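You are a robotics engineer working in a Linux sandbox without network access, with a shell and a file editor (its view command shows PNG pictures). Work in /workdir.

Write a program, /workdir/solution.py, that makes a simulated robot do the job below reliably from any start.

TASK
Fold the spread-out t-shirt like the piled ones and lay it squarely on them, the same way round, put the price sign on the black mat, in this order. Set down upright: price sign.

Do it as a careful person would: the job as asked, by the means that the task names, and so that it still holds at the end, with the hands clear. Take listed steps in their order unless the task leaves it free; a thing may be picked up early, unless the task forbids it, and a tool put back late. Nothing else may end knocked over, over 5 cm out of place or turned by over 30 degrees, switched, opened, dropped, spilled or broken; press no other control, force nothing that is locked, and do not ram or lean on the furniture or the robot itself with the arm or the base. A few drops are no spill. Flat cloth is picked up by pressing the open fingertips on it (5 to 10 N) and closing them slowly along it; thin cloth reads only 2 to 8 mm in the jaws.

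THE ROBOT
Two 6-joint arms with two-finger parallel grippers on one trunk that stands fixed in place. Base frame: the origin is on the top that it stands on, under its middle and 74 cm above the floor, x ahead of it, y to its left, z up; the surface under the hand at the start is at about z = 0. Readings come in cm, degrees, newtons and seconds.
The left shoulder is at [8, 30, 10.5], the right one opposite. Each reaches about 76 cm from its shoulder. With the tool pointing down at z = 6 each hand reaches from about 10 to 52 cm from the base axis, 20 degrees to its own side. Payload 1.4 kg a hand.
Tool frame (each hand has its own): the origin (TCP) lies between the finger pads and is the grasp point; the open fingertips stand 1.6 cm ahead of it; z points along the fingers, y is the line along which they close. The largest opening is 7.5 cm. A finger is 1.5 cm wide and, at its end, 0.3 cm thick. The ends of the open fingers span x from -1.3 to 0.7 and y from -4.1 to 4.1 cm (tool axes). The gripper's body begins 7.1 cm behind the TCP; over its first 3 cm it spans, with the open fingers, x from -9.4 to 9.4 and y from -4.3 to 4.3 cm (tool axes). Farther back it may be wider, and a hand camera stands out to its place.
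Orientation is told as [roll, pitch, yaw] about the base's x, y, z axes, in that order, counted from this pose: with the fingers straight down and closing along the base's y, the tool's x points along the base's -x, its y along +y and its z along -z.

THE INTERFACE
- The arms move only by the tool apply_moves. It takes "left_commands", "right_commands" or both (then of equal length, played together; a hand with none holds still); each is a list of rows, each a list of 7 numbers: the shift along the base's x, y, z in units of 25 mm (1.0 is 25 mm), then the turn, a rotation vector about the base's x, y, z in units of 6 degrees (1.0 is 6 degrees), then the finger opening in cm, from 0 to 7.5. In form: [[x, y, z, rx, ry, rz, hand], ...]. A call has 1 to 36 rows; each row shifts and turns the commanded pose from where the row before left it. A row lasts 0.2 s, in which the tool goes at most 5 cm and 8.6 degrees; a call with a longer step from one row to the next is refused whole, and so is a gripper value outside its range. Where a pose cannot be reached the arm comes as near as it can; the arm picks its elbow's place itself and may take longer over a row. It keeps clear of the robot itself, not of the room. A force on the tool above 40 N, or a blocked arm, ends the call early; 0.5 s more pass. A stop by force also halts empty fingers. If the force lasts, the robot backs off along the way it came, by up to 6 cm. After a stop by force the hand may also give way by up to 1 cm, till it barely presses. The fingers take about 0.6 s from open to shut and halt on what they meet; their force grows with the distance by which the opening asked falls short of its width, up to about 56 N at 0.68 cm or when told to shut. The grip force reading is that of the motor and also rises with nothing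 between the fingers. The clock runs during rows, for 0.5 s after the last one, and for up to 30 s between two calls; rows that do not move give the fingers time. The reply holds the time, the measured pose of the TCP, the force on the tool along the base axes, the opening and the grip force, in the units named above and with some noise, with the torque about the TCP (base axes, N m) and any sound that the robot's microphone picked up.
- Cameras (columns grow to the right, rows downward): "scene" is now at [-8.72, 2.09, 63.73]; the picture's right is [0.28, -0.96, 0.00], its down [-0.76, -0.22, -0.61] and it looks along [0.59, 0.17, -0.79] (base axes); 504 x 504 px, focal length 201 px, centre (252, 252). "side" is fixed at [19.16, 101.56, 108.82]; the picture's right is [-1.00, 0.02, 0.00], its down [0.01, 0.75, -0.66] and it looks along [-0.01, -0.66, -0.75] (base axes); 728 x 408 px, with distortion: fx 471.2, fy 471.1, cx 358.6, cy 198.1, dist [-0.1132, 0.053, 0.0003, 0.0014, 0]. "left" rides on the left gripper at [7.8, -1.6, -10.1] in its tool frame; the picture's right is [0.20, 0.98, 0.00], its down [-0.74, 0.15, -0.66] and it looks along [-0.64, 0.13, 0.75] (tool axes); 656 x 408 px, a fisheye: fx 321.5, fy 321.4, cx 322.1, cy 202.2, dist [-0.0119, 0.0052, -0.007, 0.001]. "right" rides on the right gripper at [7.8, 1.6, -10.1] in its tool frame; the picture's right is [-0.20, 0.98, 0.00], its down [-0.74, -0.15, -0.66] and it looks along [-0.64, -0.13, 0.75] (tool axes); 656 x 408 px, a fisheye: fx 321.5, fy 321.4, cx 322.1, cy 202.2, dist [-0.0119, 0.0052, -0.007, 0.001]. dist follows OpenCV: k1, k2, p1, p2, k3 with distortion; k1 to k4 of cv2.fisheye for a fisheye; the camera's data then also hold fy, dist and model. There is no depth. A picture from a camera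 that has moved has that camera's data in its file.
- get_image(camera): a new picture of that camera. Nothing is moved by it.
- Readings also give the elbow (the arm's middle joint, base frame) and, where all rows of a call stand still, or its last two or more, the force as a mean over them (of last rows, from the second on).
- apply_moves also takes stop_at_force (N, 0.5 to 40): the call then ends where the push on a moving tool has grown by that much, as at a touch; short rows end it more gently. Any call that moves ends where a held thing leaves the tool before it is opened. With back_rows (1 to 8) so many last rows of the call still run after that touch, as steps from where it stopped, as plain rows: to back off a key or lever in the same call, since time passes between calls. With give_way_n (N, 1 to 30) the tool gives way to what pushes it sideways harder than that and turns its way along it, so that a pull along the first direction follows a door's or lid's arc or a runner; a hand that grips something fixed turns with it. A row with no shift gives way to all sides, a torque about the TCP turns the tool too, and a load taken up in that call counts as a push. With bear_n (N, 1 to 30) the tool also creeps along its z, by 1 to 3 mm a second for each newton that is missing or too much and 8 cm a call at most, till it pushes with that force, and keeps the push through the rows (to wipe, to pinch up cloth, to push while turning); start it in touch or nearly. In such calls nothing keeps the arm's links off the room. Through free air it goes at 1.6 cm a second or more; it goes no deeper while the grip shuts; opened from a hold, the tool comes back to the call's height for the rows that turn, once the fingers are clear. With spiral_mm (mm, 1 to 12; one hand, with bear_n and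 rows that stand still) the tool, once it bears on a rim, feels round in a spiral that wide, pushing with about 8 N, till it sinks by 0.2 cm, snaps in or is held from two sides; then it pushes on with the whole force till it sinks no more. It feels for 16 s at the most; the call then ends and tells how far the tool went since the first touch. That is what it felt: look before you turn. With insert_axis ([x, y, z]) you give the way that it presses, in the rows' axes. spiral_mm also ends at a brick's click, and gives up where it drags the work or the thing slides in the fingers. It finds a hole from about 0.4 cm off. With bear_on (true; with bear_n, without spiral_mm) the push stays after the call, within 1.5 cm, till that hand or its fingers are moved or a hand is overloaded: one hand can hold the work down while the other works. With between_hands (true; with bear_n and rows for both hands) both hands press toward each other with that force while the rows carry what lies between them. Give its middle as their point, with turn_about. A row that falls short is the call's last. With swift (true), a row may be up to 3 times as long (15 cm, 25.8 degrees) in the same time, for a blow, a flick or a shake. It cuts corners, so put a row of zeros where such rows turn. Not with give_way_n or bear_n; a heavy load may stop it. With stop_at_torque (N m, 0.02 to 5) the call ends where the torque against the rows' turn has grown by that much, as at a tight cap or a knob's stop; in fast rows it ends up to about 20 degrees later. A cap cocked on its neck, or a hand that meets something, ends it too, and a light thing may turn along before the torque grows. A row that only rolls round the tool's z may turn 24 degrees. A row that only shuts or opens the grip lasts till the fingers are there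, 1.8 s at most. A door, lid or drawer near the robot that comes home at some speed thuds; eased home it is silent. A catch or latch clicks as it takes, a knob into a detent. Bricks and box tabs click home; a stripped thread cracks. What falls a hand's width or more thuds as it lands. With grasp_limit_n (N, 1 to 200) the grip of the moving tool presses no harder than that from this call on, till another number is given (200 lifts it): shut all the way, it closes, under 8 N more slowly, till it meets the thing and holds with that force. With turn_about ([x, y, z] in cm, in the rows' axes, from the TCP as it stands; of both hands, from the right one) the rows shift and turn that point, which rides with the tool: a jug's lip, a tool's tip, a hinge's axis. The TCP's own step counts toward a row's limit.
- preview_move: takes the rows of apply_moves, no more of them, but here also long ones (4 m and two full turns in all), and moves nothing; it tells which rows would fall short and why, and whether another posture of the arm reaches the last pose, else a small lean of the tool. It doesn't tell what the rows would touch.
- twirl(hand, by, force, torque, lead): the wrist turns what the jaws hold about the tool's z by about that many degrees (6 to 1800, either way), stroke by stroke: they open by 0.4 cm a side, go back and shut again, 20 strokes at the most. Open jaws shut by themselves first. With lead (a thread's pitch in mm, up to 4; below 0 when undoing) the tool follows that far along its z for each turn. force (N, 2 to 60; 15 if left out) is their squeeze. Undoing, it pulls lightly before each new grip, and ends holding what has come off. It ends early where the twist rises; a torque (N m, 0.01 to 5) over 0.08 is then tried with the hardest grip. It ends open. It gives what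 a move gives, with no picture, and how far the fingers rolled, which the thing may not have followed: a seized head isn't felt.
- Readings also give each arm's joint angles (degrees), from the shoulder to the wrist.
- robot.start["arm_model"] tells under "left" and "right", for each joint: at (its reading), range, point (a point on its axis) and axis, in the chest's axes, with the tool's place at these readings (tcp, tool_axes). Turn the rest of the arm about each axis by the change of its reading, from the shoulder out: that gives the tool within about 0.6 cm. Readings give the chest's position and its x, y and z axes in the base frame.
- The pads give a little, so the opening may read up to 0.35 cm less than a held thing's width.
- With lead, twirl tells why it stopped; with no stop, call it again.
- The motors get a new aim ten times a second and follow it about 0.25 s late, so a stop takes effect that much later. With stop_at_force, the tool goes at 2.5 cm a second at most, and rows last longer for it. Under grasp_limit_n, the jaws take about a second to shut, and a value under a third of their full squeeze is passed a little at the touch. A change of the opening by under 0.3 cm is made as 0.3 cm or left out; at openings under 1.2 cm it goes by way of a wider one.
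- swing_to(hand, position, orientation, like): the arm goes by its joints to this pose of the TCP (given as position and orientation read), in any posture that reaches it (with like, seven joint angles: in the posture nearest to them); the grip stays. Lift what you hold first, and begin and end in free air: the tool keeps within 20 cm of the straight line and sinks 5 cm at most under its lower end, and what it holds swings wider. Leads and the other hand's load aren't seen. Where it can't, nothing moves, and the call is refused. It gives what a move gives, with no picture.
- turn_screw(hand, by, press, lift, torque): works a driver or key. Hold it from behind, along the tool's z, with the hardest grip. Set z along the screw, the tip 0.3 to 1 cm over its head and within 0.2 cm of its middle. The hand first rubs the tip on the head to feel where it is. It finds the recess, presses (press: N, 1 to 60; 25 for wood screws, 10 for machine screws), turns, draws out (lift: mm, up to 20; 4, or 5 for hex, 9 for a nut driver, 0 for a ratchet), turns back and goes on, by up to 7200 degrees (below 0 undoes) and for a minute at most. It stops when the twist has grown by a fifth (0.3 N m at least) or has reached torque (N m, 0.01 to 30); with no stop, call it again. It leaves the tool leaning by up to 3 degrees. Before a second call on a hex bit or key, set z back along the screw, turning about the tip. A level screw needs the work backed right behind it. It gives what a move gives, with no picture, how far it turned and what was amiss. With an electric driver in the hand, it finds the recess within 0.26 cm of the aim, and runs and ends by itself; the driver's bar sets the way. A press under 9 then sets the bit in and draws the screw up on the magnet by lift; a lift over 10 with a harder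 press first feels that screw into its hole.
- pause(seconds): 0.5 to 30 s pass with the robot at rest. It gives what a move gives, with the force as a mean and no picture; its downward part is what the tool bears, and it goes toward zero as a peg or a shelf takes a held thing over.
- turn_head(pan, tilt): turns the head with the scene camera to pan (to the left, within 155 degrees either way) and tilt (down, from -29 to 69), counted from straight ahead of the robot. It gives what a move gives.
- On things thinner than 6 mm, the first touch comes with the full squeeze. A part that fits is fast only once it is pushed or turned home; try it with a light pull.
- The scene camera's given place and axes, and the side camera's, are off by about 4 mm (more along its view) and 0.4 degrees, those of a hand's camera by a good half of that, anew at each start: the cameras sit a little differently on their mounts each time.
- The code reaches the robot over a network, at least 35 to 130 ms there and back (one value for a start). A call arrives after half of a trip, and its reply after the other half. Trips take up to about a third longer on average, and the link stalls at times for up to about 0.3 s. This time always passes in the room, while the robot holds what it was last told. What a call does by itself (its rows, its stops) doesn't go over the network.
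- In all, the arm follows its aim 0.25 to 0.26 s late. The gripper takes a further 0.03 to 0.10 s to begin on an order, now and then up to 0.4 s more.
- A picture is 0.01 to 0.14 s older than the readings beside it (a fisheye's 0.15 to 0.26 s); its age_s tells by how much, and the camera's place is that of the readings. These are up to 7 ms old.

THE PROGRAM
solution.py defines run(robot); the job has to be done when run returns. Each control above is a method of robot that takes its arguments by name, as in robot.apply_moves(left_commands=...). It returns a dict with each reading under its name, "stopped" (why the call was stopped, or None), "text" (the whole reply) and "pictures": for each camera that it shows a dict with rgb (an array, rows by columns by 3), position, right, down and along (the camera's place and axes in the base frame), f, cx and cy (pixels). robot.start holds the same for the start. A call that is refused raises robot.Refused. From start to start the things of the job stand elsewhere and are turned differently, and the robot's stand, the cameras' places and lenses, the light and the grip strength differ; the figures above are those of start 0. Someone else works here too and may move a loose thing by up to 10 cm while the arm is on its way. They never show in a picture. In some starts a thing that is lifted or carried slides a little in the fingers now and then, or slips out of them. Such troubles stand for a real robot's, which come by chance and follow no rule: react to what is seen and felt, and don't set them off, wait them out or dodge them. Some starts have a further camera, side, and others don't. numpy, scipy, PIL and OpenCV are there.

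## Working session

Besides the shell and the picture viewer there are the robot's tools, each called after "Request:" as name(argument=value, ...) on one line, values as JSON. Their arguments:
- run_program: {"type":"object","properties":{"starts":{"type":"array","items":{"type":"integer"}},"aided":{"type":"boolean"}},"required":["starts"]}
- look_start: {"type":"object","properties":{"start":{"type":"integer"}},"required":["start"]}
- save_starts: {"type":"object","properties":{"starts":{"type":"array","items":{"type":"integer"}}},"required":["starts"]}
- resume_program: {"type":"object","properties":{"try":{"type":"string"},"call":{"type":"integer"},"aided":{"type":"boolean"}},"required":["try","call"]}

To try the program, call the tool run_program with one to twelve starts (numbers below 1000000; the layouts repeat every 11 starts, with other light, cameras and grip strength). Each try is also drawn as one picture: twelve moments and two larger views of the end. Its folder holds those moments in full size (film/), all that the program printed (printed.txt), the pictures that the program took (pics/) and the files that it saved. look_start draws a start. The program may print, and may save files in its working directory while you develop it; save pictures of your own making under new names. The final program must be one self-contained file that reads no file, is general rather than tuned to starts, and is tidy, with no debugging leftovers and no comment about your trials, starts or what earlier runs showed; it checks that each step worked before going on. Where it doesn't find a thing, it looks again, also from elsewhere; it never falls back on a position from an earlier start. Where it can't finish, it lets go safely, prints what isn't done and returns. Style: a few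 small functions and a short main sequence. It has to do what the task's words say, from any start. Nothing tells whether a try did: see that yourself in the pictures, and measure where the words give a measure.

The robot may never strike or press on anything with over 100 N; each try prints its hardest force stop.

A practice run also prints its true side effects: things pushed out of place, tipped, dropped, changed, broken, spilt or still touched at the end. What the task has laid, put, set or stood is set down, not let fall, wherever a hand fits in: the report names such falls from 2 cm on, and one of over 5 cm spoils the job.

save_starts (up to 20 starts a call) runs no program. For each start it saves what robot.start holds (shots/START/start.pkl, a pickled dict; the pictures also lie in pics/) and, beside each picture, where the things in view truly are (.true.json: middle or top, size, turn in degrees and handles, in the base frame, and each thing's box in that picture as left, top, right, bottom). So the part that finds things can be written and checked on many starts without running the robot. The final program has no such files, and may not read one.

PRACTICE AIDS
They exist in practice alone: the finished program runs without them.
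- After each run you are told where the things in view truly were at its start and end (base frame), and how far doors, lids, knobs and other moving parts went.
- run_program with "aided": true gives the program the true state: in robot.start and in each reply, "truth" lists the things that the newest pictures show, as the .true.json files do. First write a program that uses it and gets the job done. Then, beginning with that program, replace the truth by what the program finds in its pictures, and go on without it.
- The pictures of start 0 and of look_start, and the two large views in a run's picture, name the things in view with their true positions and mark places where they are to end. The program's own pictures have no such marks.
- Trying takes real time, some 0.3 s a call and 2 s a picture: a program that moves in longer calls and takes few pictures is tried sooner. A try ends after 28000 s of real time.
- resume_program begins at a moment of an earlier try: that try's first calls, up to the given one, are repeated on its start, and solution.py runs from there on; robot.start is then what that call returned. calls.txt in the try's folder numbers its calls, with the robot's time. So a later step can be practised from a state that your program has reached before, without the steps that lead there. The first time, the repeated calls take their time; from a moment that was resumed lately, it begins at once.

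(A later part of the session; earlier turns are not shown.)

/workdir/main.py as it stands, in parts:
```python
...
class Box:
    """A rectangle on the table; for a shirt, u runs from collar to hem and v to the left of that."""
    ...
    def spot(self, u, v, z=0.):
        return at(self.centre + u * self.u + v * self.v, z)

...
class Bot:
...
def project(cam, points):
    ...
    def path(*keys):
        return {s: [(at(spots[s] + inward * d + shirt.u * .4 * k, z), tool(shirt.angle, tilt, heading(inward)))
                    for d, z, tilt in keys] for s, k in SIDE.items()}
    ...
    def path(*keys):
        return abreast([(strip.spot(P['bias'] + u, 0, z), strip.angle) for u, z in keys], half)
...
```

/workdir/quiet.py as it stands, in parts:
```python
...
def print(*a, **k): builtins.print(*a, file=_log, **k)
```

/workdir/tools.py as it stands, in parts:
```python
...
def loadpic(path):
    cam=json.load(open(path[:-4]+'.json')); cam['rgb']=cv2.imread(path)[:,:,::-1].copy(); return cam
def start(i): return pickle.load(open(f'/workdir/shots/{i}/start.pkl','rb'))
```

Request:
run_program(starts=[0,1,2,3,4,5,6,7,8,9,10,11], aided=true)

```text
start 0: the program ran to its end; ended at 67 s after 38 calls; force stops 0; side effects: none; picture: runs/025_start0/film.png
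truly, at the start (base frame, cm): red t-shirt middle [34.5, 12.1, 0.2], its own corners (two of the hem, then the upper outer ends) [[59.9, -0.9, 0.2], [54.9, 32.0, 0.2], [19.4, 35.4, 0.3], [26.9, -14.5, 0.3]], the middle of its top edge [14.4, 9.1, 0.2], 100% lying open; price sign middle [16.4, -16.8, 3.0], turned 103.0 degrees; black mat top [21.0, 47.0, 0.2], turned 90.0 degrees; folded red t-shirt middle [44.2, 52.2, 3.1], turned 91.0 degrees; folded red t-shirt middle [43.1, 52.9, 1.0], turned 89.0 degrees
truly, at the end (base frame, cm): red t-shirt middle [34.5, 12.1, 0.2], its own corners (two of the hem, then the upper outer ends) [[59.9, -0.9, 0.2], [54.9, 32.0, 0.2], [19.4, 35.4, 0.3], [26.9, -14.5, 0.3]], the middle of its top edge [14.4, 9.1, 0.2], 100% lying open; price sign middle [16.4, -16.8, 3.0], turned 103.0 degrees; black mat top [21.0, 47.0, 0.2], turned 90.0 degrees; folded red t-shirt middle [44.2, 52.2, 3.1], turned 91.0 degrees; folded red t-shirt middle [43.1, 52.9, 1.0], turned 89.0 degrees

start 1: the program ran to its end; ended at 338 s after 183 calls; force stops 0; side effects: none; picture: runs/025_start1/film.png
truly, at the start (base frame, cm): red t-shirt middle [29.6, 3.5, 0.2], its own corners (two of the hem, then the upper outer ends) [[55.4, -8.7, 0.2], [49.3, 24.1, 0.2], [13.7, 26.2, 0.2], [22.9, -23.4, 0.3]], the middle of its top edge [9.7, -0.2, 0.2], 100% lying open; price sign middle [5.8, -14.6, 3.0], turned 131.0 degrees; black mat top [21.0, 47.0, 0.2], turned 90.0 degrees; folded red t-shirt middle [44.2, 52.2, 3.1], turned 91.0 degrees; folded red t-shirt middle [43.1, 52.9, 1.0], turned 89.0 degrees
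truly, at the end (base frame, cm): red t-shirt middle [44.9, 54.5, 5.4], its own corners (two of the hem, then the upper outer ends) [[34.4, 50.0, 4.6], [35.1, 61.4, 4.8], [41.0, 52.1, 5.1], [41.3, 57.1, 5.4]], the middle of its top edge [33.9, 54.5, 4.8], 28% lying open; price sign middle [20.3, 48.7, 3.2], turned 92.0 degrees; black mat top [21.0, 47.0, 0.2], turned 90.0 degrees; folded red t-shirt middle [43.2, 52.3, 3.1], turned 89.0 degrees; folded red t-shirt middle [41.6, 51.9, 1.0], turned 90.0 degrees

start 2: the program ran to its end; ended at 74 s after 38 calls; force stops 0; side effects: none; picture: runs/025_start2/film.png
truly, at the start (base frame, cm): red t-shirt middle [31.8, 7.8, 0.2], its own corners (two of the hem, then the upper outer ends) [[55.8, -7.6, 0.2], [54.0, 25.6, 0.2], [19.0, 32.4, 0.3], [21.6, -18.0, 0.3]], the middle of its top edge [11.5, 6.7, 0.2], 100% lying open; price sign middle [10.7, -14.0, 3.0], turned -60.0 degrees; black mat top [21.0, 47.0, 0.2], turned 90.0 degrees; folded red t-shirt middle [44.2, 52.2, 3.1], turned 91.0 degrees; folded red t-shirt middle [43.1, 52.9, 1.0], turned 89.0 degrees
truly, at the end (base frame, cm): red t-shirt middle [31.8, 7.8, 0.2], its own corners (two of the hem, then the upper outer ends) [[55.8, -7.6, 0.2], [54.0, 25.6, 0.2], [19.0, 32.4, 0.3], [21.6, -18.0, 0.3]], the middle of its top edge [11.5, 6.7, 0.2], 100% lying open; price sign middle [10.7, -14.0, 3.0], turned -60.0 degrees; black mat top [21.0, 47.0, 0.2], turned 90.0 degrees; folded red t-shirt middle [44.2, 52.2, 3.1], turned 91.0 degrees; folded red t-shirt middle [43.1, 52.9, 1.0], turned 89.0 degrees

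start 3: the program ran to its end; ended at 441 s after 250 calls; force stops 2, the hardest at 40 N; side effects: none; picture: runs/025_start3/film.png
truly, at the start (base frame, cm): red t-shirt middle [35.4, 11.7, 0.2], its own corners (two of the hem, then the upper outer ends) [[59.7, -3.3, 0.2], [57.3, 29.9, 0.2], [22.2, 36.0, 0.3], [25.8, -14.3, 0.3]], the middle of its top edge [15.2, 10.2, 0.2], 100% lying open; price sign middle [2.1, -13.1, 3.0], turned -128.0 degrees; black mat top [21.0, 47.0, 0.2], turned 90.0 degrees; folded red t-shirt middle [44.2, 52.2, 3.1], turned 91.0 degrees; folded red t-shirt middle [43.1, 52.9, 1.0], turned 89.0 degrees
truly, at the end (base frame, cm): red t-shirt middle [44.4, 57.1, 5.2], its own corners (two of the hem, then the upper outer ends) [[33.8, 55.6, 4.9], [35.5, 64.5, 5.0], [40.9, 54.0, 5.4], [42.5, 63.8, 5.1]], the middle of its top edge [33.6, 58.8, 5.0], 25% lying open; price sign middle [20.8, 46.0, 3.2], turned -88.0 degrees; black mat top [21.0, 47.0, 0.2], turned 90.0 degrees; folded red t-shirt middle [40.0, 50.6, 1.0], turned 83.0 degrees; folded red t-shirt middle [42.9, 54.6, 3.1], turned 81.0 degrees

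start 4: the program ran to its end; ended at 67 s after 41 calls; force stops 0; side effects: tee price tipped; picture: runs/025_start4/film.png
truly, at the start (base frame, cm): red t-shirt middle [33.3, 11.3, 0.2], its own corners (two of the hem, then the upper outer ends) [[58.1, -2.8, 0.2], [54.6, 30.3, 0.2], [19.2, 35.2, 0.3], [24.5, -15.0, 0.3]], the middle of its top edge [13.1, 9.2, 0.2], 100% lying open; price sign middle [7.7, -9.5, 3.0], turned -133.0 degrees; black mat top [21.0, 47.0, 0.2], turned 90.0 degrees; folded red t-shirt middle [44.2, 52.2, 3.1], turned 91.0 degrees; folded red t-shirt middle [43.1, 52.9, 1.0], turned 89.0 degrees
truly, at the end (base frame, cm): red t-shirt middle [33.3, 11.3, 0.2], its own corners (two of the hem, then the upper outer ends) [[58.1, -2.8, 0.2], [54.6, 30.3, 0.2], [19.2, 35.2, 0.3], [24.5, -15.0, 0.3]], the middle of its top edge [13.1, 9.2, 0.2], 100% lying open; price sign middle [6.3, -8.2, 1.6], turned -142.0 degrees; black mat top [21.0, 47.0, 0.2], turned 90.0 degrees; folded red t-shirt middle [44.2, 52.2, 3.1], turned 91.0 degrees; folded red t-shirt middle [43.1, 52.9, 1.0], turned 89.0 degrees

start 5: the program ran to its end; ended at 304 s after 143 calls; force stops 2, the hardest at 40 N; side effects: tee pile was pushed out of place; picture: runs/025_start5/film.png
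truly, at the start (base frame, cm): red t-shirt middle [31.8, 12.5, 0.2], its own corners (two of the hem, then the upper outer ends) [[55.5, -3.4, 0.2], [54.4, 29.8, 0.2], [19.5, 37.3, 0.3], [21.1, -13.1, 0.3]], the middle of its top edge [11.5, 11.8, 0.2], 100% lying open; price sign middle [1.6, -12.9, 3.0], turned -110.0 degrees; black mat top [21.0, 47.0, 0.2], turned 90.0 degrees; folded red t-shirt middle [44.2, 52.2, 3.1], turned 91.0 degrees; folded red t-shirt middle [43.1, 52.9, 1.0], turned 89.0 degrees
truly, at the end (base frame, cm): red t-shirt middle [51.9, 53.6, 5.5], its own corners (two of the hem, then the upper outer ends) [[43.3, 53.3, 5.1], [46.3, 63.9, 4.8], [48.2, 51.8, 5.4], [48.6, 54.8, 4.7]], the middle of its top edge [41.9, 59.7, 4.3], 27% lying open; price sign middle [1.6, -12.9, 3.0], turned -110.0 degrees; black mat top [21.0, 47.0, 0.2], turned 90.0 degrees; folded red t-shirt middle [46.7, 50.5, 1.0], turned 57.0 degrees; folded red t-shirt middle [50.4, 52.8, 3.1], turned 64.0 degrees

start 6: the program ran to its end; ended at 275 s after 142 calls; force stops 2, the hardest at 40 N; side effects: none; picture: runs/025_start6/film.png
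truly, at the start (base frame, cm): red t-shirt middle [34.2, 5.0, 0.2], its own corners (two of the hem, then the upper outer ends) [[57.8, -11.1, 0.2], [56.9, 22.2, 0.2], [22.1, 29.9, 0.3], [23.4, -20.5, 0.3]], the middle of its top edge [13.9, 4.5, 0.2], 100% lying open; price sign middle [1.7, -17.4, 3.0], turned -119.0 degrees; black mat top [21.0, 47.0, 0.2], turned 90.0 degrees; folded red t-shirt middle [44.2, 52.2, 3.1], turned 91.0 degrees; folded red t-shirt middle [43.1, 52.9, 1.0], turned 89.0 degrees
truly, at the end (base frame, cm): red t-shirt middle [48.8, 57.6, 5.3], its own corners (two of the hem, then the upper outer ends) [[39.4, 53.8, 5.2], [41.8, 64.3, 5.2], [44.2, 57.3, 5.4], [44.9, 57.5, 4.6]], the middle of its top edge [37.3, 59.3, 4.3], 29% lying open; price sign middle [1.7, -17.4, 3.0], turned -119.0 degrees; black mat top [21.0, 47.0, 0.2], turned 90.0 degrees; folded red t-shirt middle [46.6, 56.3, 3.1], turned 85.0 degrees; folded red t-shirt middle [45.2, 52.9, 1.0], turned 85.0 degrees

start 7: the program ran to its end; ended at 390 s after 209 calls; force stops 3, the hardest at 40 N; side effects: none; picture: runs/025_start7/film.png
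truly, at the start (base frame, cm): red t-shirt middle [30.3, 8.9, 0.2], its own corners (two of the hem, then the upper outer ends) [[53.7, -7.5, 0.2], [53.3, 25.8, 0.2], [18.9, 33.9, 0.2], [19.1, -16.4, 0.3]], the middle of its top edge [10.1, 8.7, 0.2], 100% lying open; price sign middle [2.7, -16.4, 3.0], turned 53.0 degrees; black mat top [21.0, 47.0, 0.2], turned 90.0 degrees; folded red t-shirt middle [44.2, 52.2, 3.1], turned 91.0 degrees; folded red t-shirt middle [43.1, 52.9, 1.0], turned 89.0 degrees
truly, at the end (base frame, cm): red t-shirt middle [45.0, 56.5, 5.3], its own corners (two of the hem, then the upper outer ends) [[35.1, 51.7, 5.1], [35.6, 61.5, 5.1], [39.5, 52.7, 5.9], [40.5, 58.6, 4.6]], the middle of its top edge [34.4, 54.7, 4.6], 28% lying open; price sign middle [24.4, 2.5, 3.0], turned 13.0 degrees; black mat top [21.0, 47.0, 0.2], turned 90.0 degrees; folded red t-shirt middle [43.5, 54.9, 3.1], turned 98.0 degrees; folded red t-shirt middle [42.6, 49.9, 1.0], turned 96.0 degrees

start 8: the program ran to its end; ended at 404 s after 206 calls; force stops 3, the hardest at 40 N; side effects: tee pile was pushed out of place; picture: runs/025_start8/film.png
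truly, at the start (base frame, cm): red t-shirt middle [31.0, 8.1, 0.2], its own corners (two of the hem, then the upper outer ends) [[56.4, -4.9, 0.2], [51.4, 28.0, 0.2], [15.9, 31.4, 0.3], [23.4, -18.5, 0.3]], the middle of its top edge [10.9, 5.1, 0.2], 100% lying open; price sign middle [10.0, -11.1, 3.0], turned 103.0 degrees; black mat top [21.0, 47.0, 0.2], turned 90.0 degrees; folded red t-shirt middle [44.2, 52.2, 3.1], turned 91.0 degrees; folded red t-shirt middle [43.1, 52.9, 1.0], turned 89.0 degrees
truly, at the end (base frame, cm): red t-shirt middle [44.0, 48.5, 5.6], its own corners (two of the hem, then the upper outer ends) [[36.1, 42.2, 4.4], [32.8, 48.1, 4.3], [42.2, 46.0, 5.7], [43.5, 43.7, 6.7]], the middle of its top edge [32.8, 46.1, 4.3], 25% lying open; price sign middle [27.0, -32.9, 3.0], turned 3.0 degrees; black mat top [21.0, 47.0, 0.2], turned 90.0 degrees; folded red t-shirt middle [42.7, 46.4, 3.1], turned 114.0 degrees; folded red t-shirt middle [42.9, 42.3, 1.0], turned 106.0 degrees

start 9: the program ran to its end; ended at 356 s after 194 calls; force stops 0; side effects: none; picture: runs/025_start9/film.png
truly, at the start (base frame, cm): red t-shirt middle [35.3, 10.4, 0.2], its own corners (two of the hem, then the upper outer ends) [[58.7, -5.9, 0.2], [58.1, 27.4, 0.2], [23.4, 35.4, 0.3], [24.3, -15.0, 0.3]], the middle of its top edge [15.0, 10.0, 0.2], 100% lying open; price sign middle [4.0, -15.4, 3.0], turned -16.0 degrees; black mat top [21.0, 47.0, 0.2], turned 90.0 degrees; folded red t-shirt middle [44.2, 52.2, 3.1], turned 91.0 degrees; folded red t-shirt middle [43.1, 52.9, 1.0], turned 89.0 degrees
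truly, at the end (base frame, cm): red t-shirt middle [44.7, 53.1, 5.4], its own corners (two of the hem, then the upper outer ends) [[34.9, 50.2, 5.0], [35.2, 57.7, 5.1], [40.6, 49.7, 5.3], [39.8, 56.9, 5.1]], the middle of its top edge [33.6, 53.9, 4.7], 26% lying open; price sign middle [25.6, 1.9, 3.0], turned -176.0 degrees; black mat top [21.0, 47.0, 0.2], turned 90.0 degrees; folded red t-shirt middle [43.9, 52.4, 3.1], turned 87.0 degrees; folded red t-shirt middle [42.4, 52.1, 1.0], turned 88.0 degrees

start 10: the program ran to its end; ended at 331 s after 184 calls; force stops 1, the hardest at 40 N; side effects: none; picture: runs/025_start10/film.png
truly, at the start (base frame, cm): red t-shirt middle [34.0, 10.3, 0.2], its own corners (two of the hem, then the upper outer ends) [[58.8, -3.8, 0.2], [55.3, 29.3, 0.2], [19.9, 34.2, 0.3], [25.2, -16.0, 0.3]], the middle of its top edge [13.8, 8.2, 0.2], 100% lying open; price sign middle [0.3, -15.2, 3.0], turned 38.0 degrees; black mat top [21.0, 47.0, 0.2], turned 90.0 degrees; folded red t-shirt middle [44.2, 52.2, 3.1], turned 91.0 degrees; folded red t-shirt middle [43.1, 52.9, 1.0], turned 89.0 degrees
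truly, at the end (base frame, cm): red t-shirt middle [46.4, 54.1, 5.3], its own corners (two of the hem, then the upper outer ends) [[37.4, 48.2, 5.1], [39.7, 56.3, 5.0], [39.8, 50.6, 5.1], [42.6, 57.7, 5.1]], the middle of its top edge [34.1, 54.0, 4.3], 30% lying open; price sign middle [21.8, 45.9, 3.2], turned 89.0 degrees; black mat top [21.0, 47.0, 0.2], turned 90.0 degrees; folded red t-shirt middle [44.2, 53.5, 3.1], turned 90.0 degrees; folded red t-shirt middle [43.0, 52.0, 1.0], turned 88.0 degrees

start 11: the program ran to its end; ended at 65 s after 38 calls; force stops 0; side effects: none; picture: runs/025_start11/film.png
truly, at the start (base frame, cm): red t-shirt middle [34.5, 12.1, 0.2], its own corners (two of the hem, then the upper outer ends) [[59.9, -0.9, 0.2], [54.9, 32.0, 0.2], [19.4, 35.4, 0.3], [26.9, -14.5, 0.3]], the middle of its top edge [14.4, 9.1, 0.2], 100% lying open; price sign middle [16.4, -16.8, 3.0], turned 103.0 degrees; black mat top [21.0, 47.0, 0.2], turned 90.0 degrees; folded red t-shirt middle [44.2, 52.2, 3.1], turned 91.0 degrees; folded red t-shirt middle [43.1, 52.9, 1.0], turned 89.0 degrees
truly, at the end (base frame, cm): red t-shirt middle [34.5, 12.1, 0.2], its own corners (two of the hem, then the upper outer ends) [[59.9, -0.9, 0.2], [54.9, 32.0, 0.2], [19.4, 35.4, 0.3], [26.9, -14.5, 0.3]], the middle of its top edge [14.4, 9.1, 0.2], 100% lying open; price sign middle [16.4, -16.8, 3.0], turned 103.0 degrees; black mat top [21.0, 47.0, 0.2], turned 90.0 degrees; folded red t-shirt middle [44.2, 52.2, 3.1], turned 91.0 degrees; folded red t-shirt middle [43.1, 52.9, 1.0], turned 89.0 degrees
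```

```bash
cd /workdir; grep -H Stopped runs/025_*/log.txt | cut -c1-150; grep -v "T shirt\|T folded\|rest<" runs/025_start0/log.txt | cut -c1-170 | head -40; grep -v "T shirt\|T folded\|rest<" runs/025_start4/log.txt | cut -c1-170 | head -40
```

```text
runs/025_start0/log.txt:Stopped: the sign does not stand still. Not done: fold the shirt, lay it on the pile, put the sign on the mat.
runs/025_start10/log.txt:Stopped: the upright sign is not to be seen. Not done: put the sign on the mat.
runs/025_start11/log.txt:Stopped: the sign does not stand still. Not done: fold the shirt, lay it on the pile, put the sign on the mat.
runs/025_start2/log.txt:Stopped: the sign does not stand still. Not done: fold the shirt, lay it on the pile, put the sign on the mat.
runs/025_start3/log.txt:Stopped: the upright sign is not to be seen. Not done: put the sign on the mat.
runs/025_start4/log.txt:Stopped: the upright sign is not to be seen. Not done: fold the shirt, lay it on the pile, put the sign on the mat.
runs/025_start5/log.txt:Stopped: the pile is not back in its place. Not done: lay it on the pile, put the sign on the mat.
runs/025_start6/log.txt:Stopped: the pile is not back in its place. Not done: lay it on the pile, put the sign on the mat.
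runs/025_start7/log.txt:Stopped: the black mat is not to be seen. Not done: put the sign on the mat.
runs/025_start8/log.txt:Stopped: the pile is not back in its place. Not done: lay it on the pile, put the sign on the mat.
runs/025_start9/log.txt:Stopped: the black mat is not to be seen. Not done: put the sign on the mat.
{'thin': 0.12, 'h': 12.0, 'back': 13.0, 'run': 12.5, 'hw': 5.5, 'bias': 1.5, 'grab': 2.5, 'sz': 8.5, 'wide': 0.5, 'meet': 23, 'gap': 2.0, 'seg': 4.0, 'pz': 1.2, 'rlean': 
#4 pic scene
    T price  [16.4, -16.8, 3.0] 103.0 0
  sign <[ 16.8 -16.8] a=102.0 0.0x0.0> 0.91
  SEEN the upright sign <[ 16.8 -16.8] a=102.0 0.0x0.0>
#8 pic scene
    T price  [16.4, -16.8, 3.0] 103.0 0
  sign <[ 16.8 -16.8] a=102.0 0.0x0.0> 0.91
  SEEN the upright sign <[ 16.8 -16.8] a=102.0 0.0x0.0>
#9 preview_move every row is in reach
#10 16s approach_sign<carry_sign<move_sign |r [ 16.8 -16.4  14. ] k-0 t1 F[2 2 3] g7.51
#12 pic right
  sign None 0.55
#16 pic scene
    T price  [16.4, -16.8, 3.0] 103.0 0
  sign <[ 16.8 -16.8] a=102.0 0.0x0.0> 0.92
  SEEN the upright sign <[ 16.8 -16.8] a=102.0 0.0x0.0>
#17 preview_move every row is in reach
#18 30s approach_sign<carry_sign<move_sign |r [ 16.7 -16.4  13.9] k-1 t1 F[2 3 2] g7.51
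#20 pic right
  sign None 0.55
#24 pic scene
    T price  [16.4, -16.8, 3.0] 103.0 0
  sign <[ 16.8 -16.8] a=102.0 0.0x0.0> 0.92
  SEEN the upright sign <[ 16.8 -16.8] a=102.0 0.0x0.0>
#25 preview_move every row is in reach
#26 44s approach_sign<carry_sign<move_sign |r [ 16.9 -16.3  13.9] k-1 t1 F[2 2 2] g7.51
#28 pic right
  sign None 0.55
#32 pic scene
    T price  [16.4, -16.8, 3.0] 103.0 0
  sign <[ 16.8 -16.8] a=102.0 0.0x0.0> 0.92
  SEEN the upright sign <[ 16.8 -16.8] a=102.0 0.0x0.0>
#33 preview_move every row is in reach
#34 59s approach_sign<carry_sign<move_sign |r [ 16.8 -16.3  13.9] k-1 t1 F[2 3 3] g7.51
#36 pic right
  sign None 0.55
Stopped: the sign does not stand still. Not done: fold the shirt, lay it on the pile, put the sign on the mat.
#37 62s let_go |l [19.7 55.8 22.5] k0 t19 F[ 0 -2 -3] g7.51 |r [ 16.6 -16.6  21.3] k-19 t25 F[ 2 -2 -3] g7.51
#38 67s rest |l [19.6 55.6 15.7] k-0 t4 F[0 0 3] g7.51 |r [ 19.4 -55.1  14.7] k-1 t3 F[-3  5 -4] g7.51
{'thin': 0.12, 'h': 12.0, 'back': 13.0, 'run': 12.5, 'hw': 5.5, 'bias': 1.5, 'grab': 2.5, 'sz': 8.5, 'wide': 0.5, 'meet': 23, 'gap': 2.0, 'seg': 4.0, 'pz': 1.2, 'rlean': 
#4 pic scene
    T price  [7.7, -9.5, 3.0] -133.0 0
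  sign <[ 7.8 -9.5] a=48.0 0.0x0.0> 0.81
  SEEN the upright sign <[ 7.8 -9.5] a=48.0 0.0x0.0>
#8 pic scene
    T price  [7.7, -9.5, 3.0] -133.0 0
  sign <[ 7.8 -9.5] a=48.0 0.0x0.0> 0.83
  SEEN the upright sign <[ 7.8 -9.5] a=48.0 0.0x0.0>
#9 preview_move every row is in reach
#10 14s approach_sign<carry_sign<move_sign |r [ 7.8 -9.4 14. ] k0 t1 F[2 4 3] g7.49
#12 pic right
  sign <[ 4.8 -5. ] a=51.0 0.0x0.0> 0.64
#16 pic scene
    T price  [7.7, -9.5, 3.0] -133.0 0
  sign <[ 7.8 -9.5] a=48.0 0.0x0.0> 0.81
  SEEN the upright sign <[ 7.8 -9.5] a=48.0 0.0x0.0>
#17 preview_move every row is in reach
#18 27s approach_sign<carry_sign<move_sign |r [ 7.8 -9.1 13.9] k0 t1 F[0 4 3] g7.49
#20 pic right
  sign <[ 5.  -4.8] a=48.0 0.0x0.0> 0.75
#21 30s carry_sign<move_sign |r [  7.2 -10.4   6.1] k2 t2 F[ 4  1 32] g7.45
#22 32s carry_sign<move_sign |r [  7.5 -10.7   2.8] k-0 t2 F[0 0 2] g0.00
#23 35s carry_sign<move_sign |r [  7.8 -10.5  13.3] k-0 t1 F[ 1  0 -2] g7.49
#27 pic scene
    T price  [6.3, -8.2, 1.6] -142.0 90
  sign None 0.55
#31 pic scene
    T price  [6.3, -8.2, 1.6] -142.0 90
  sign None 0.55
#35 pic scene
    T price  [6.3, -8.2, 1.6] -142.0 90
  sign None 0.55
#39 pic scene
    T price  [6.3, -8.2, 1.6] -142.0 90
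  sign None 0.55
Stopped: the upright sign is not to be seen. Not done: fold the shirt, lay it on the pile, put the sign on the mat.
#40 66s let_go |l [19.6 55.8 22.6] k0 t20 F[ 1 -1 -2] g7.49 |r [ 19.6 -55.5  22.3] k0 t19 F[ 0  1 -1] g7.49
#41 67s rest |l [19.5 55.5 15.4] k-0 t4 F[0 1 3] g7.49 |r [ 19.6 -55.9  15.4] k-0 t4 F[-1  0  2] g7.49
```

```bash
cd /workdir && python3 seq.py 025 "[1,3,5,6,7,8,9,10]" "[3,4,5,6,7]" 1 4.4 "(2,58,-14,34)" 10 && cp tmp/z.png tmp/z1.png
```

```text
(no output)
```

View /workdir/tmp/z1.png

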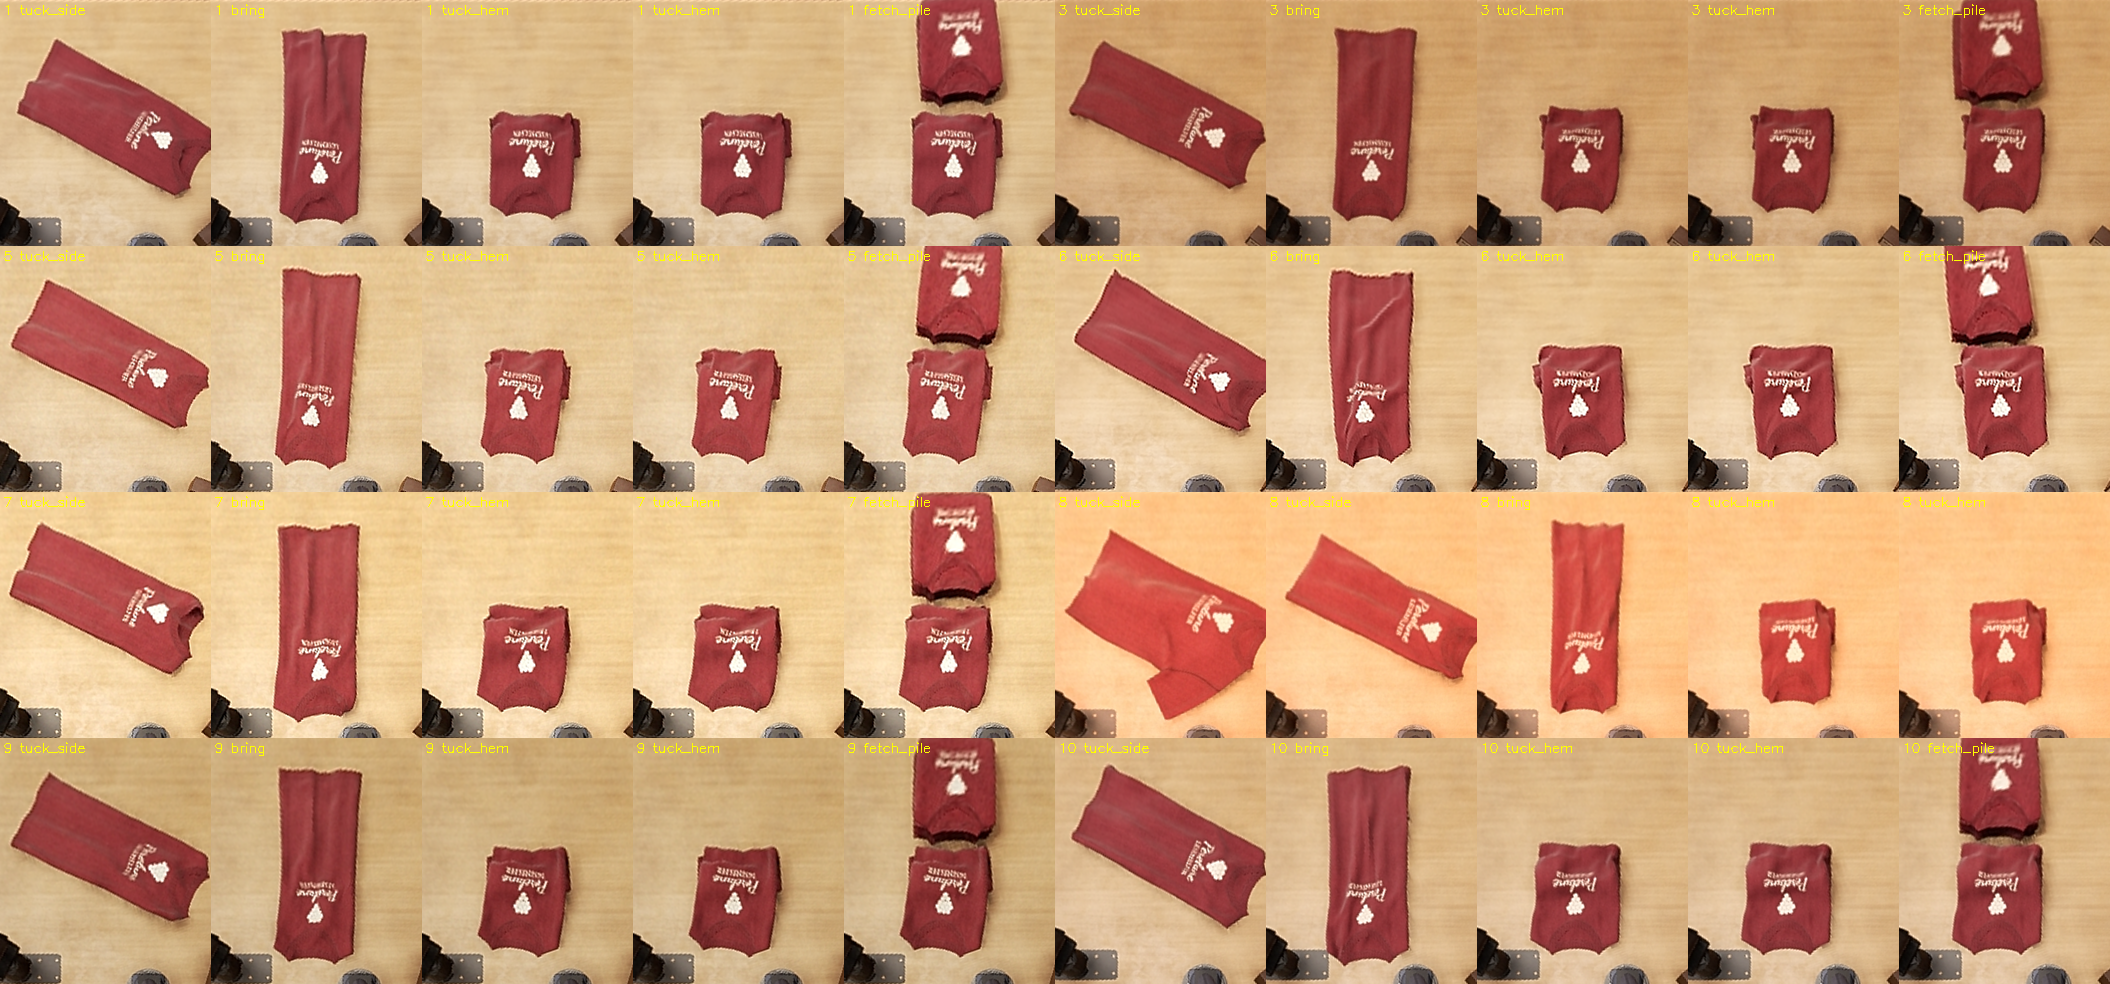

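```bash
cd /workdir && ls runs/025_start4/pics | grep right; python3 - <<'E'
from tools import *
import glob
ims=[]
for p in ['runs/025_start4/pics/020_right.png','runs/025_start0/pics/012_right.png','runs/025_start2/pics/012_right.png']:
    cam=loadpic(p); ims.append(cv2.resize(cam['rgb'][:,:,::-1],None,fx=2,fy=2,interpolation=cv2.INTER_CUBIC)); print({k:v for k,v in cam.items() if k!='rgb'})
cv2.imwrite('tmp/z.png',ims[0]); cv2.imwrite('tmp/z1.png',cv2.resize(np.hstack(ims[1:]),None,fx=.6,fy=.6))
E
```

```text
000_right.json
000_right.png
014_right.json
014_right.png
024_right.json
024_right.pngTraceback (most recent call last):
  File "<stdin>", line 5, in <module>
  File "/workdir/tools.py", line 30, in loadpic
    cam=json.load(open(path[:-4]+'.json')); cam['rgb']=cv2.imread(path)[:,:,::-1].copy(); return cam
                  ~~~~^^^^^^^^^^^^^^^^^^^
FileNotFoundError: [Errno 2] No such file or directory: 'runs/025_start4/pics/020_right.json'
```

View /workdir/tmp/z.png

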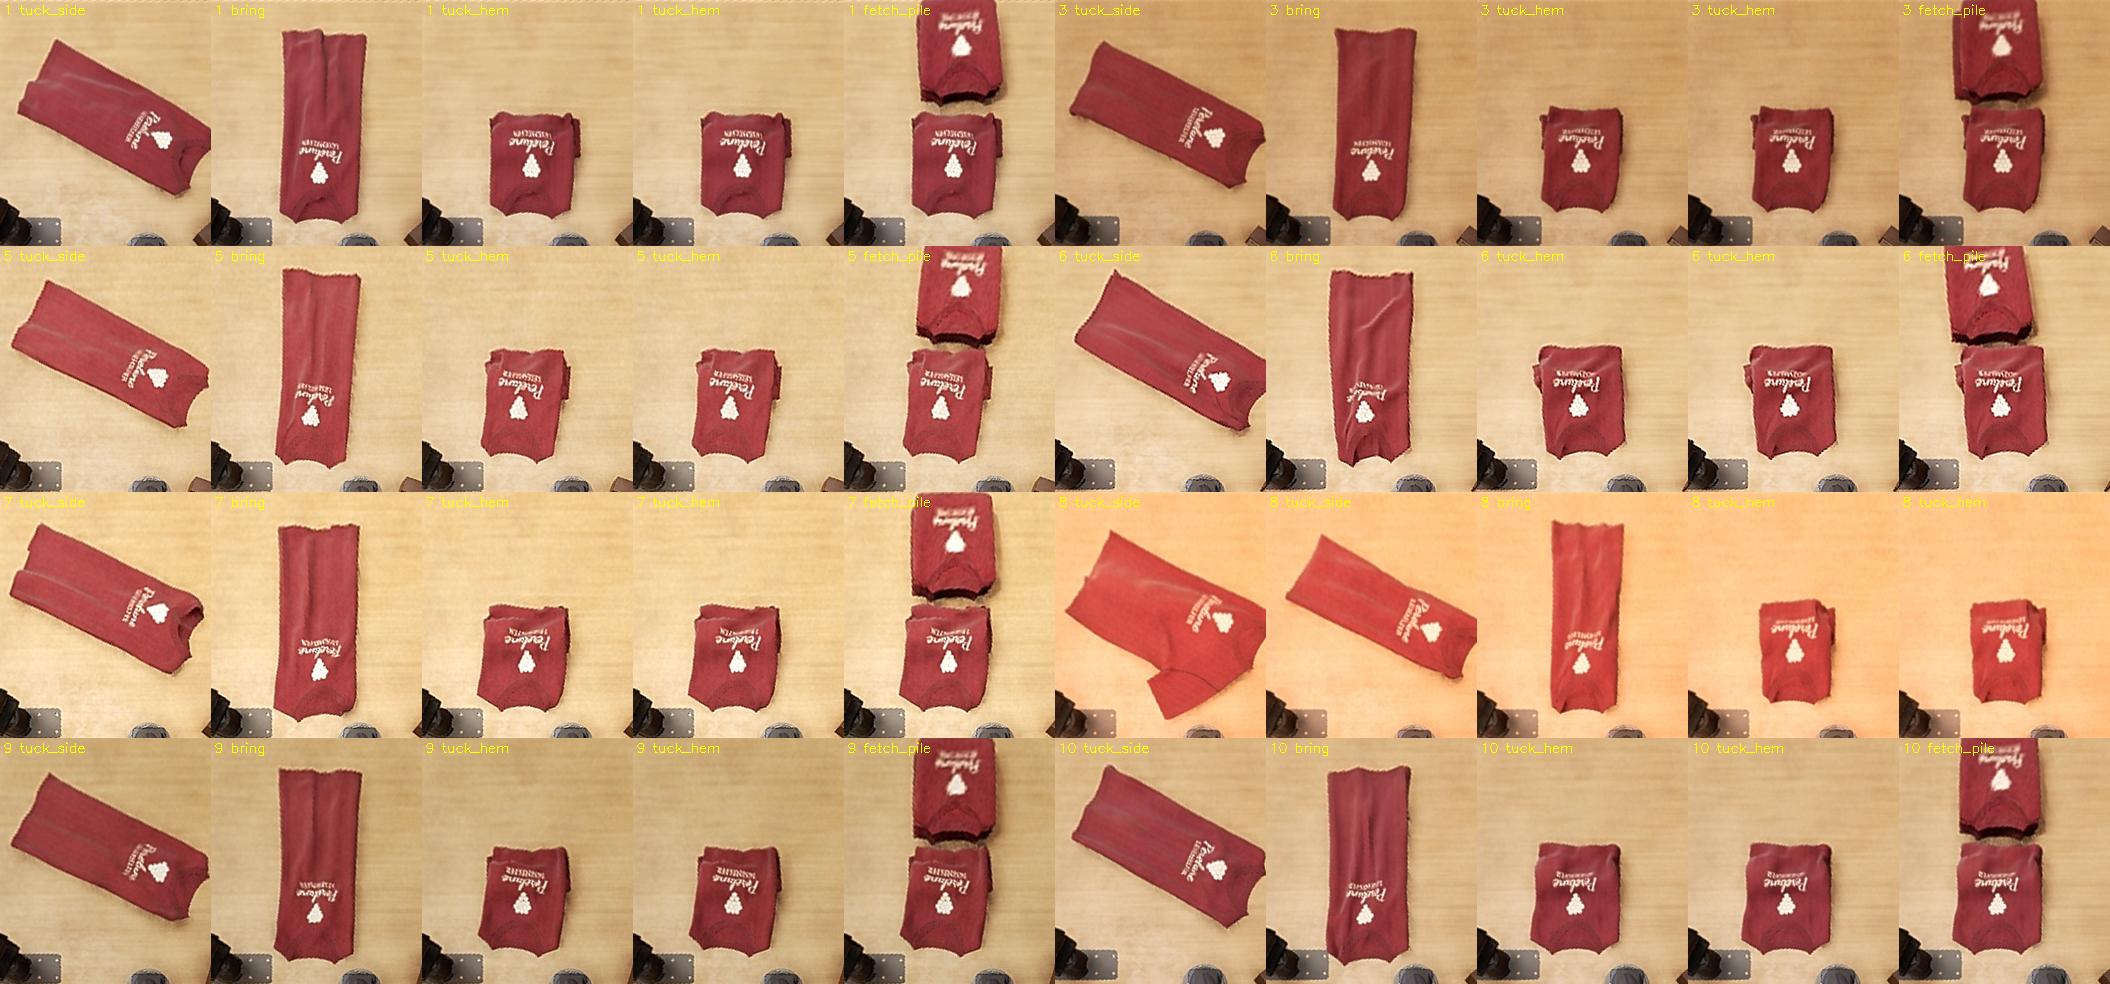

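View /workdir/tmp/z1.png

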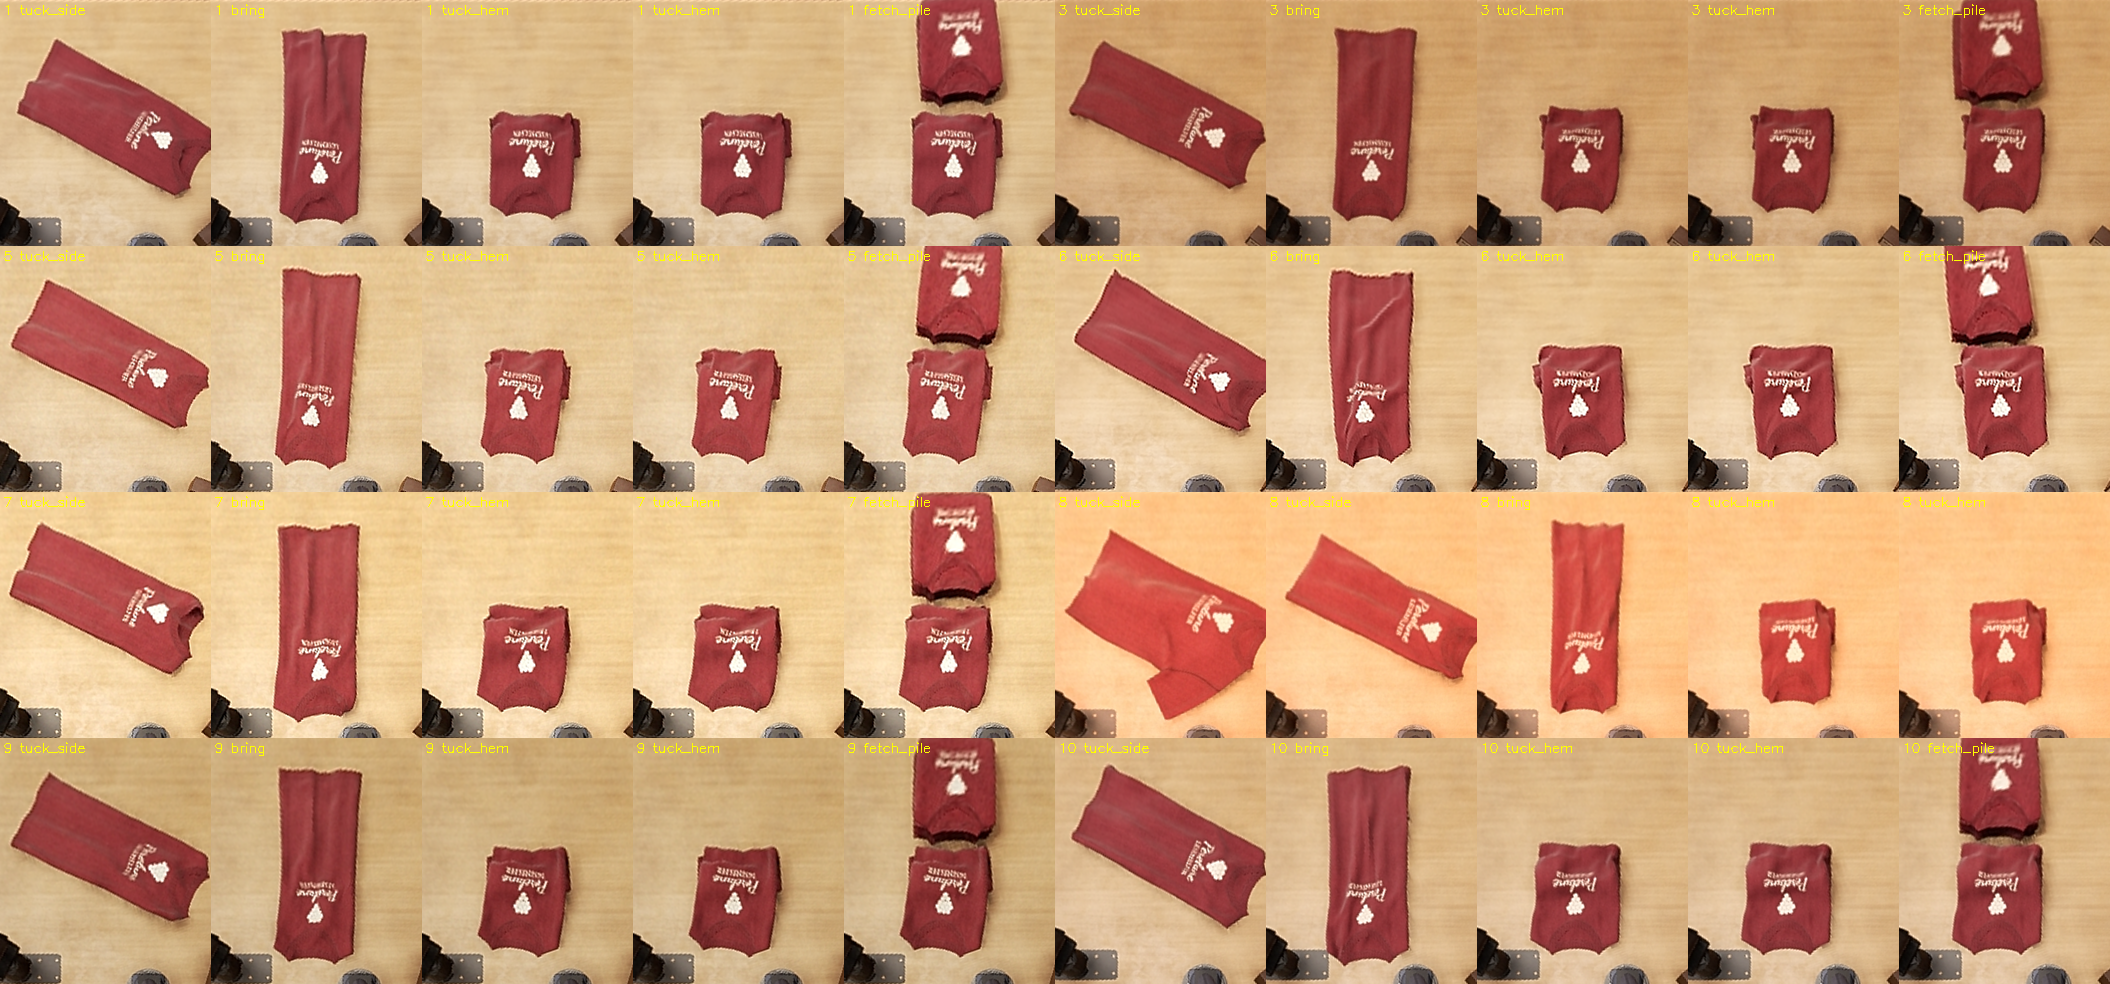

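```bash
cd /workdir && python3 - <<'E'
from tools import *
import glob
ims=[]
for p in ['runs/025_start4/pics/024_right.png','runs/025_start0/pics/014_right.png','runs/025_start2/pics/014_right.png']:
    cam=loadpic(p); ims.append(cv2.resize(cam['rgb'][:,:,::-1],None,fx=2,fy=2,interpolation=cv2.INTER_CUBIC)); print({k:v for k,v in cam.items() if k in('position','along','age_s')})
cv2.imwrite('tmp/z.png',np.vstack([ims[0],cv2.resize(np.hstack(ims[1:]),None,fx=.5,fy=.5)]))
E
```

```text
{'position': [1.34, -14.01, 25.63], 'along': [0.5199, 0.3887, -0.7607], 'age_s': 0.179}
{'position': [16.54, -24.61, 25.5], 'along': [0.0093, 0.6725, -0.7401], 'age_s': 0.213}
{'position': [12.52, -21.92, 25.66], 'along': [-0.1983, 0.6598, -0.7248], 'age_s': 0.211}
```

View /workdir/tmp/z.png

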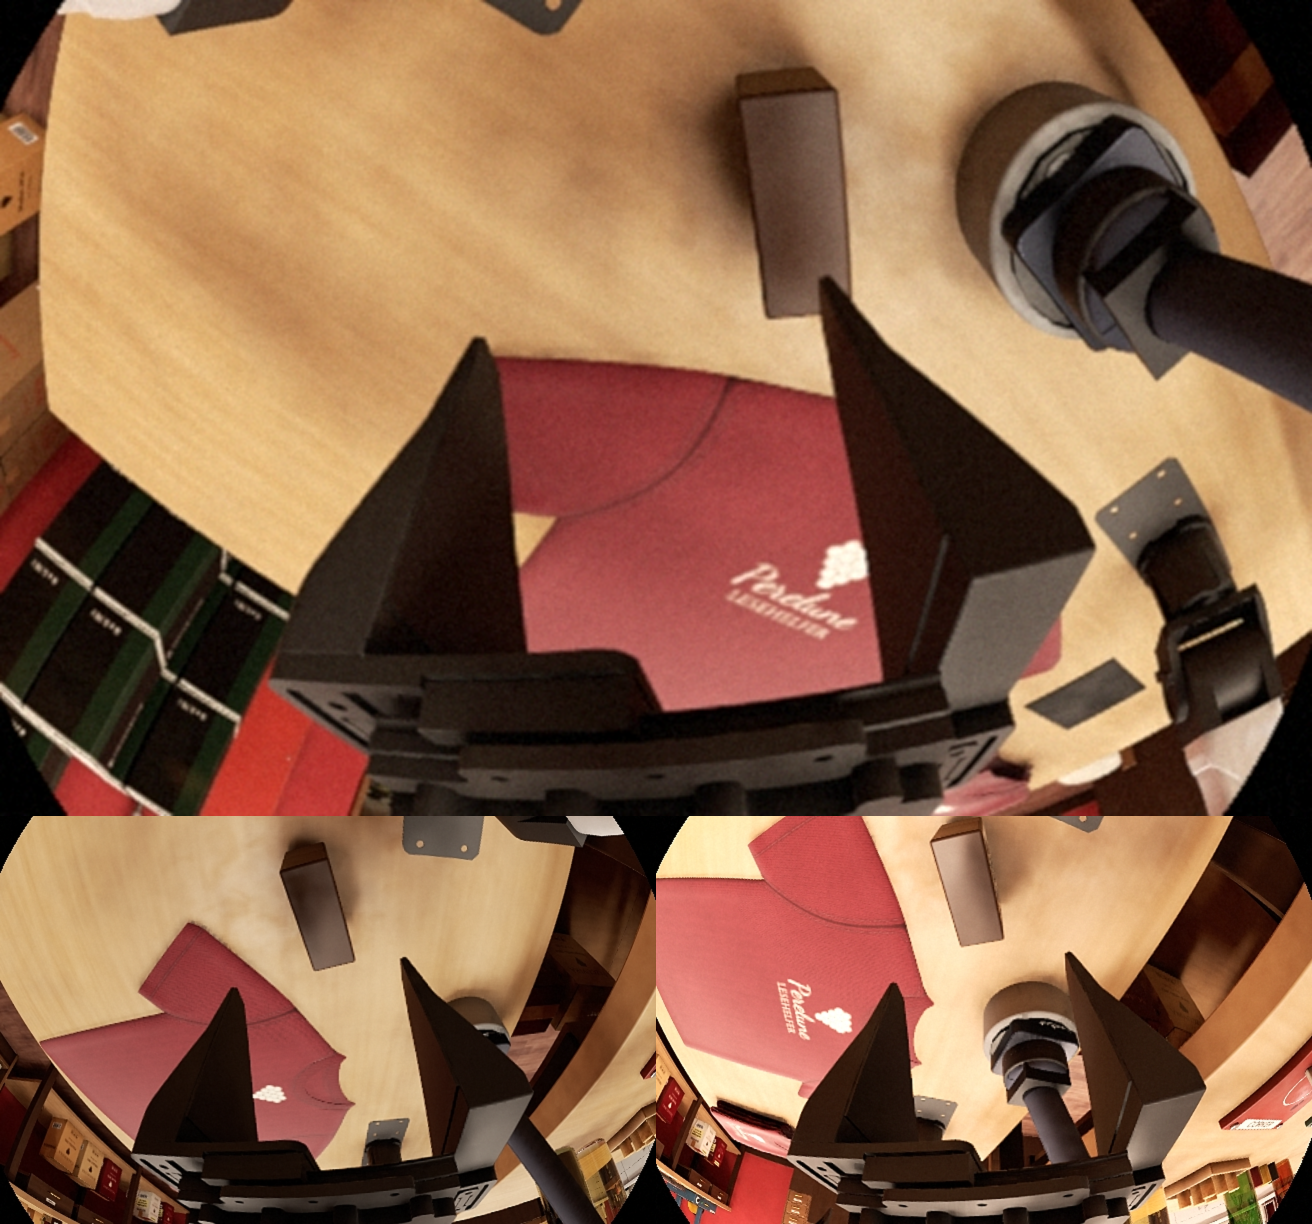

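```bash
cd /workdir && cat > tmp/pnp.py <<'E'
import sys; sys.path.insert(0,'/workdir')
from tools import *
from main import Box,Rot
from scipy.optimize import least_squares
np.set_printoptions(precision=2,suppress=True)
cam=loadpic('runs/025_start4/pics/024_right.png'); T=Box((7.7,-9.5),47)
pts=[(T.spot(-4,-1.6,6),(740,98)),(T.spot(-4,1.6,6),(835,90)),(T.spot(4,-1.6,6),(768,318)),(T.spot(-4,-1.6,0),(737,72)),(T.spot(-4,1.6,0),(812,67)),
((16,41.2,.2),(1112,659)),((26,41.2,.2),(1025,705)),((16,52.8,.2),(1145,687)),((26,52.8,.2),(1070,730)),((9.5,20,0),(1095,514)),((2.5,20,0),(1173,457)),((9.5,-20,0),(555,36))]
X=np.array([p for p,_ in pts],float); U=np.array([u for _,u in pts])/2
def mk(p):
    R=Rot.from_rotvec(p[:3]); c=dict(cam); c['position']=np.array(cam['position'])+p[3:]
    for k in('right','down','along'): c[k]=R.apply(cam[k])
    return c
r=least_squares(lambda p:(project(mk(p),X)-U).ravel(),np.zeros(6))
print('rot',np.degrees(r.x[:3]),'shift',r.x[3:],'res',np.round(r.fun,0))
tip=np.array([7.8,-9.1,13.9]); print('tip shift',np.array(cam['position'])+r.x[3:]+Rot.from_rotvec(r.x[:3]).apply(tip-cam['position'])-tip)
E
python3 tmp/pnp.py; python3 - <<'E'
import pickle
from tools import *
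st=start(4)
for k,v in st['arm_model']['right'].items(): print(k,np.round(v,2).tolist())
E
```

```text
rot [-8.54 -2.51 -0.59] shift [ 2.   -1.45  0.45] res [-2. -1.  2. -1. -2.  1.  0.  0.  3. -1.  1. -0. -1.  0.  1.  1. -2. -0.
 -2.  1.  1. -2.  1.  3.]
tip shift [ 2.56 -3.29  0.16]
at [0.54, 23.99, 0.0, 73.39, 80.95, 89.39, 0.73]
range [[-148.0, 173.0], [-88.0, 118.0], [0.0, 0.0], [2.0, 175.0], [-88.0, 88.0], [2.0, 178.0], [-118.0, 118.0]]
point [[6.0, -30.0, -4.09], [8.0, -29.98, 0.0], [8.0, -29.98, 0.0], [18.73, -29.88, 24.12], [43.8, -29.64, 26.92], [47.96, -29.61, 19.64], [44.12, -29.61, 16.0]]
axis [[0.0, 0.0, 1.0], [-0.01, 1.0, 0.0], [0.0, 0.0, 0.0], [-0.01, 1.0, 0.0], [-0.01, 1.0, 0.0], [-1.0, -0.01, -0.03], [0.03, 0.01, -1.0]]Traceback (most recent call last):
  File "<stdin>", line 4, in <module>
    return _wrapfunc(a, 'round', decimals=decimals, out=out)
    return _wrapit(obj, method, *args, **kwds)
    result = getattr(arr, method)(*args, **kwds)
numpy._core._exceptions._UFuncOutputCastingError: Cannot cast ufunc 'multiply' output from dtype('float64') to dtype('bool') with casting rule 'same_kind'
```

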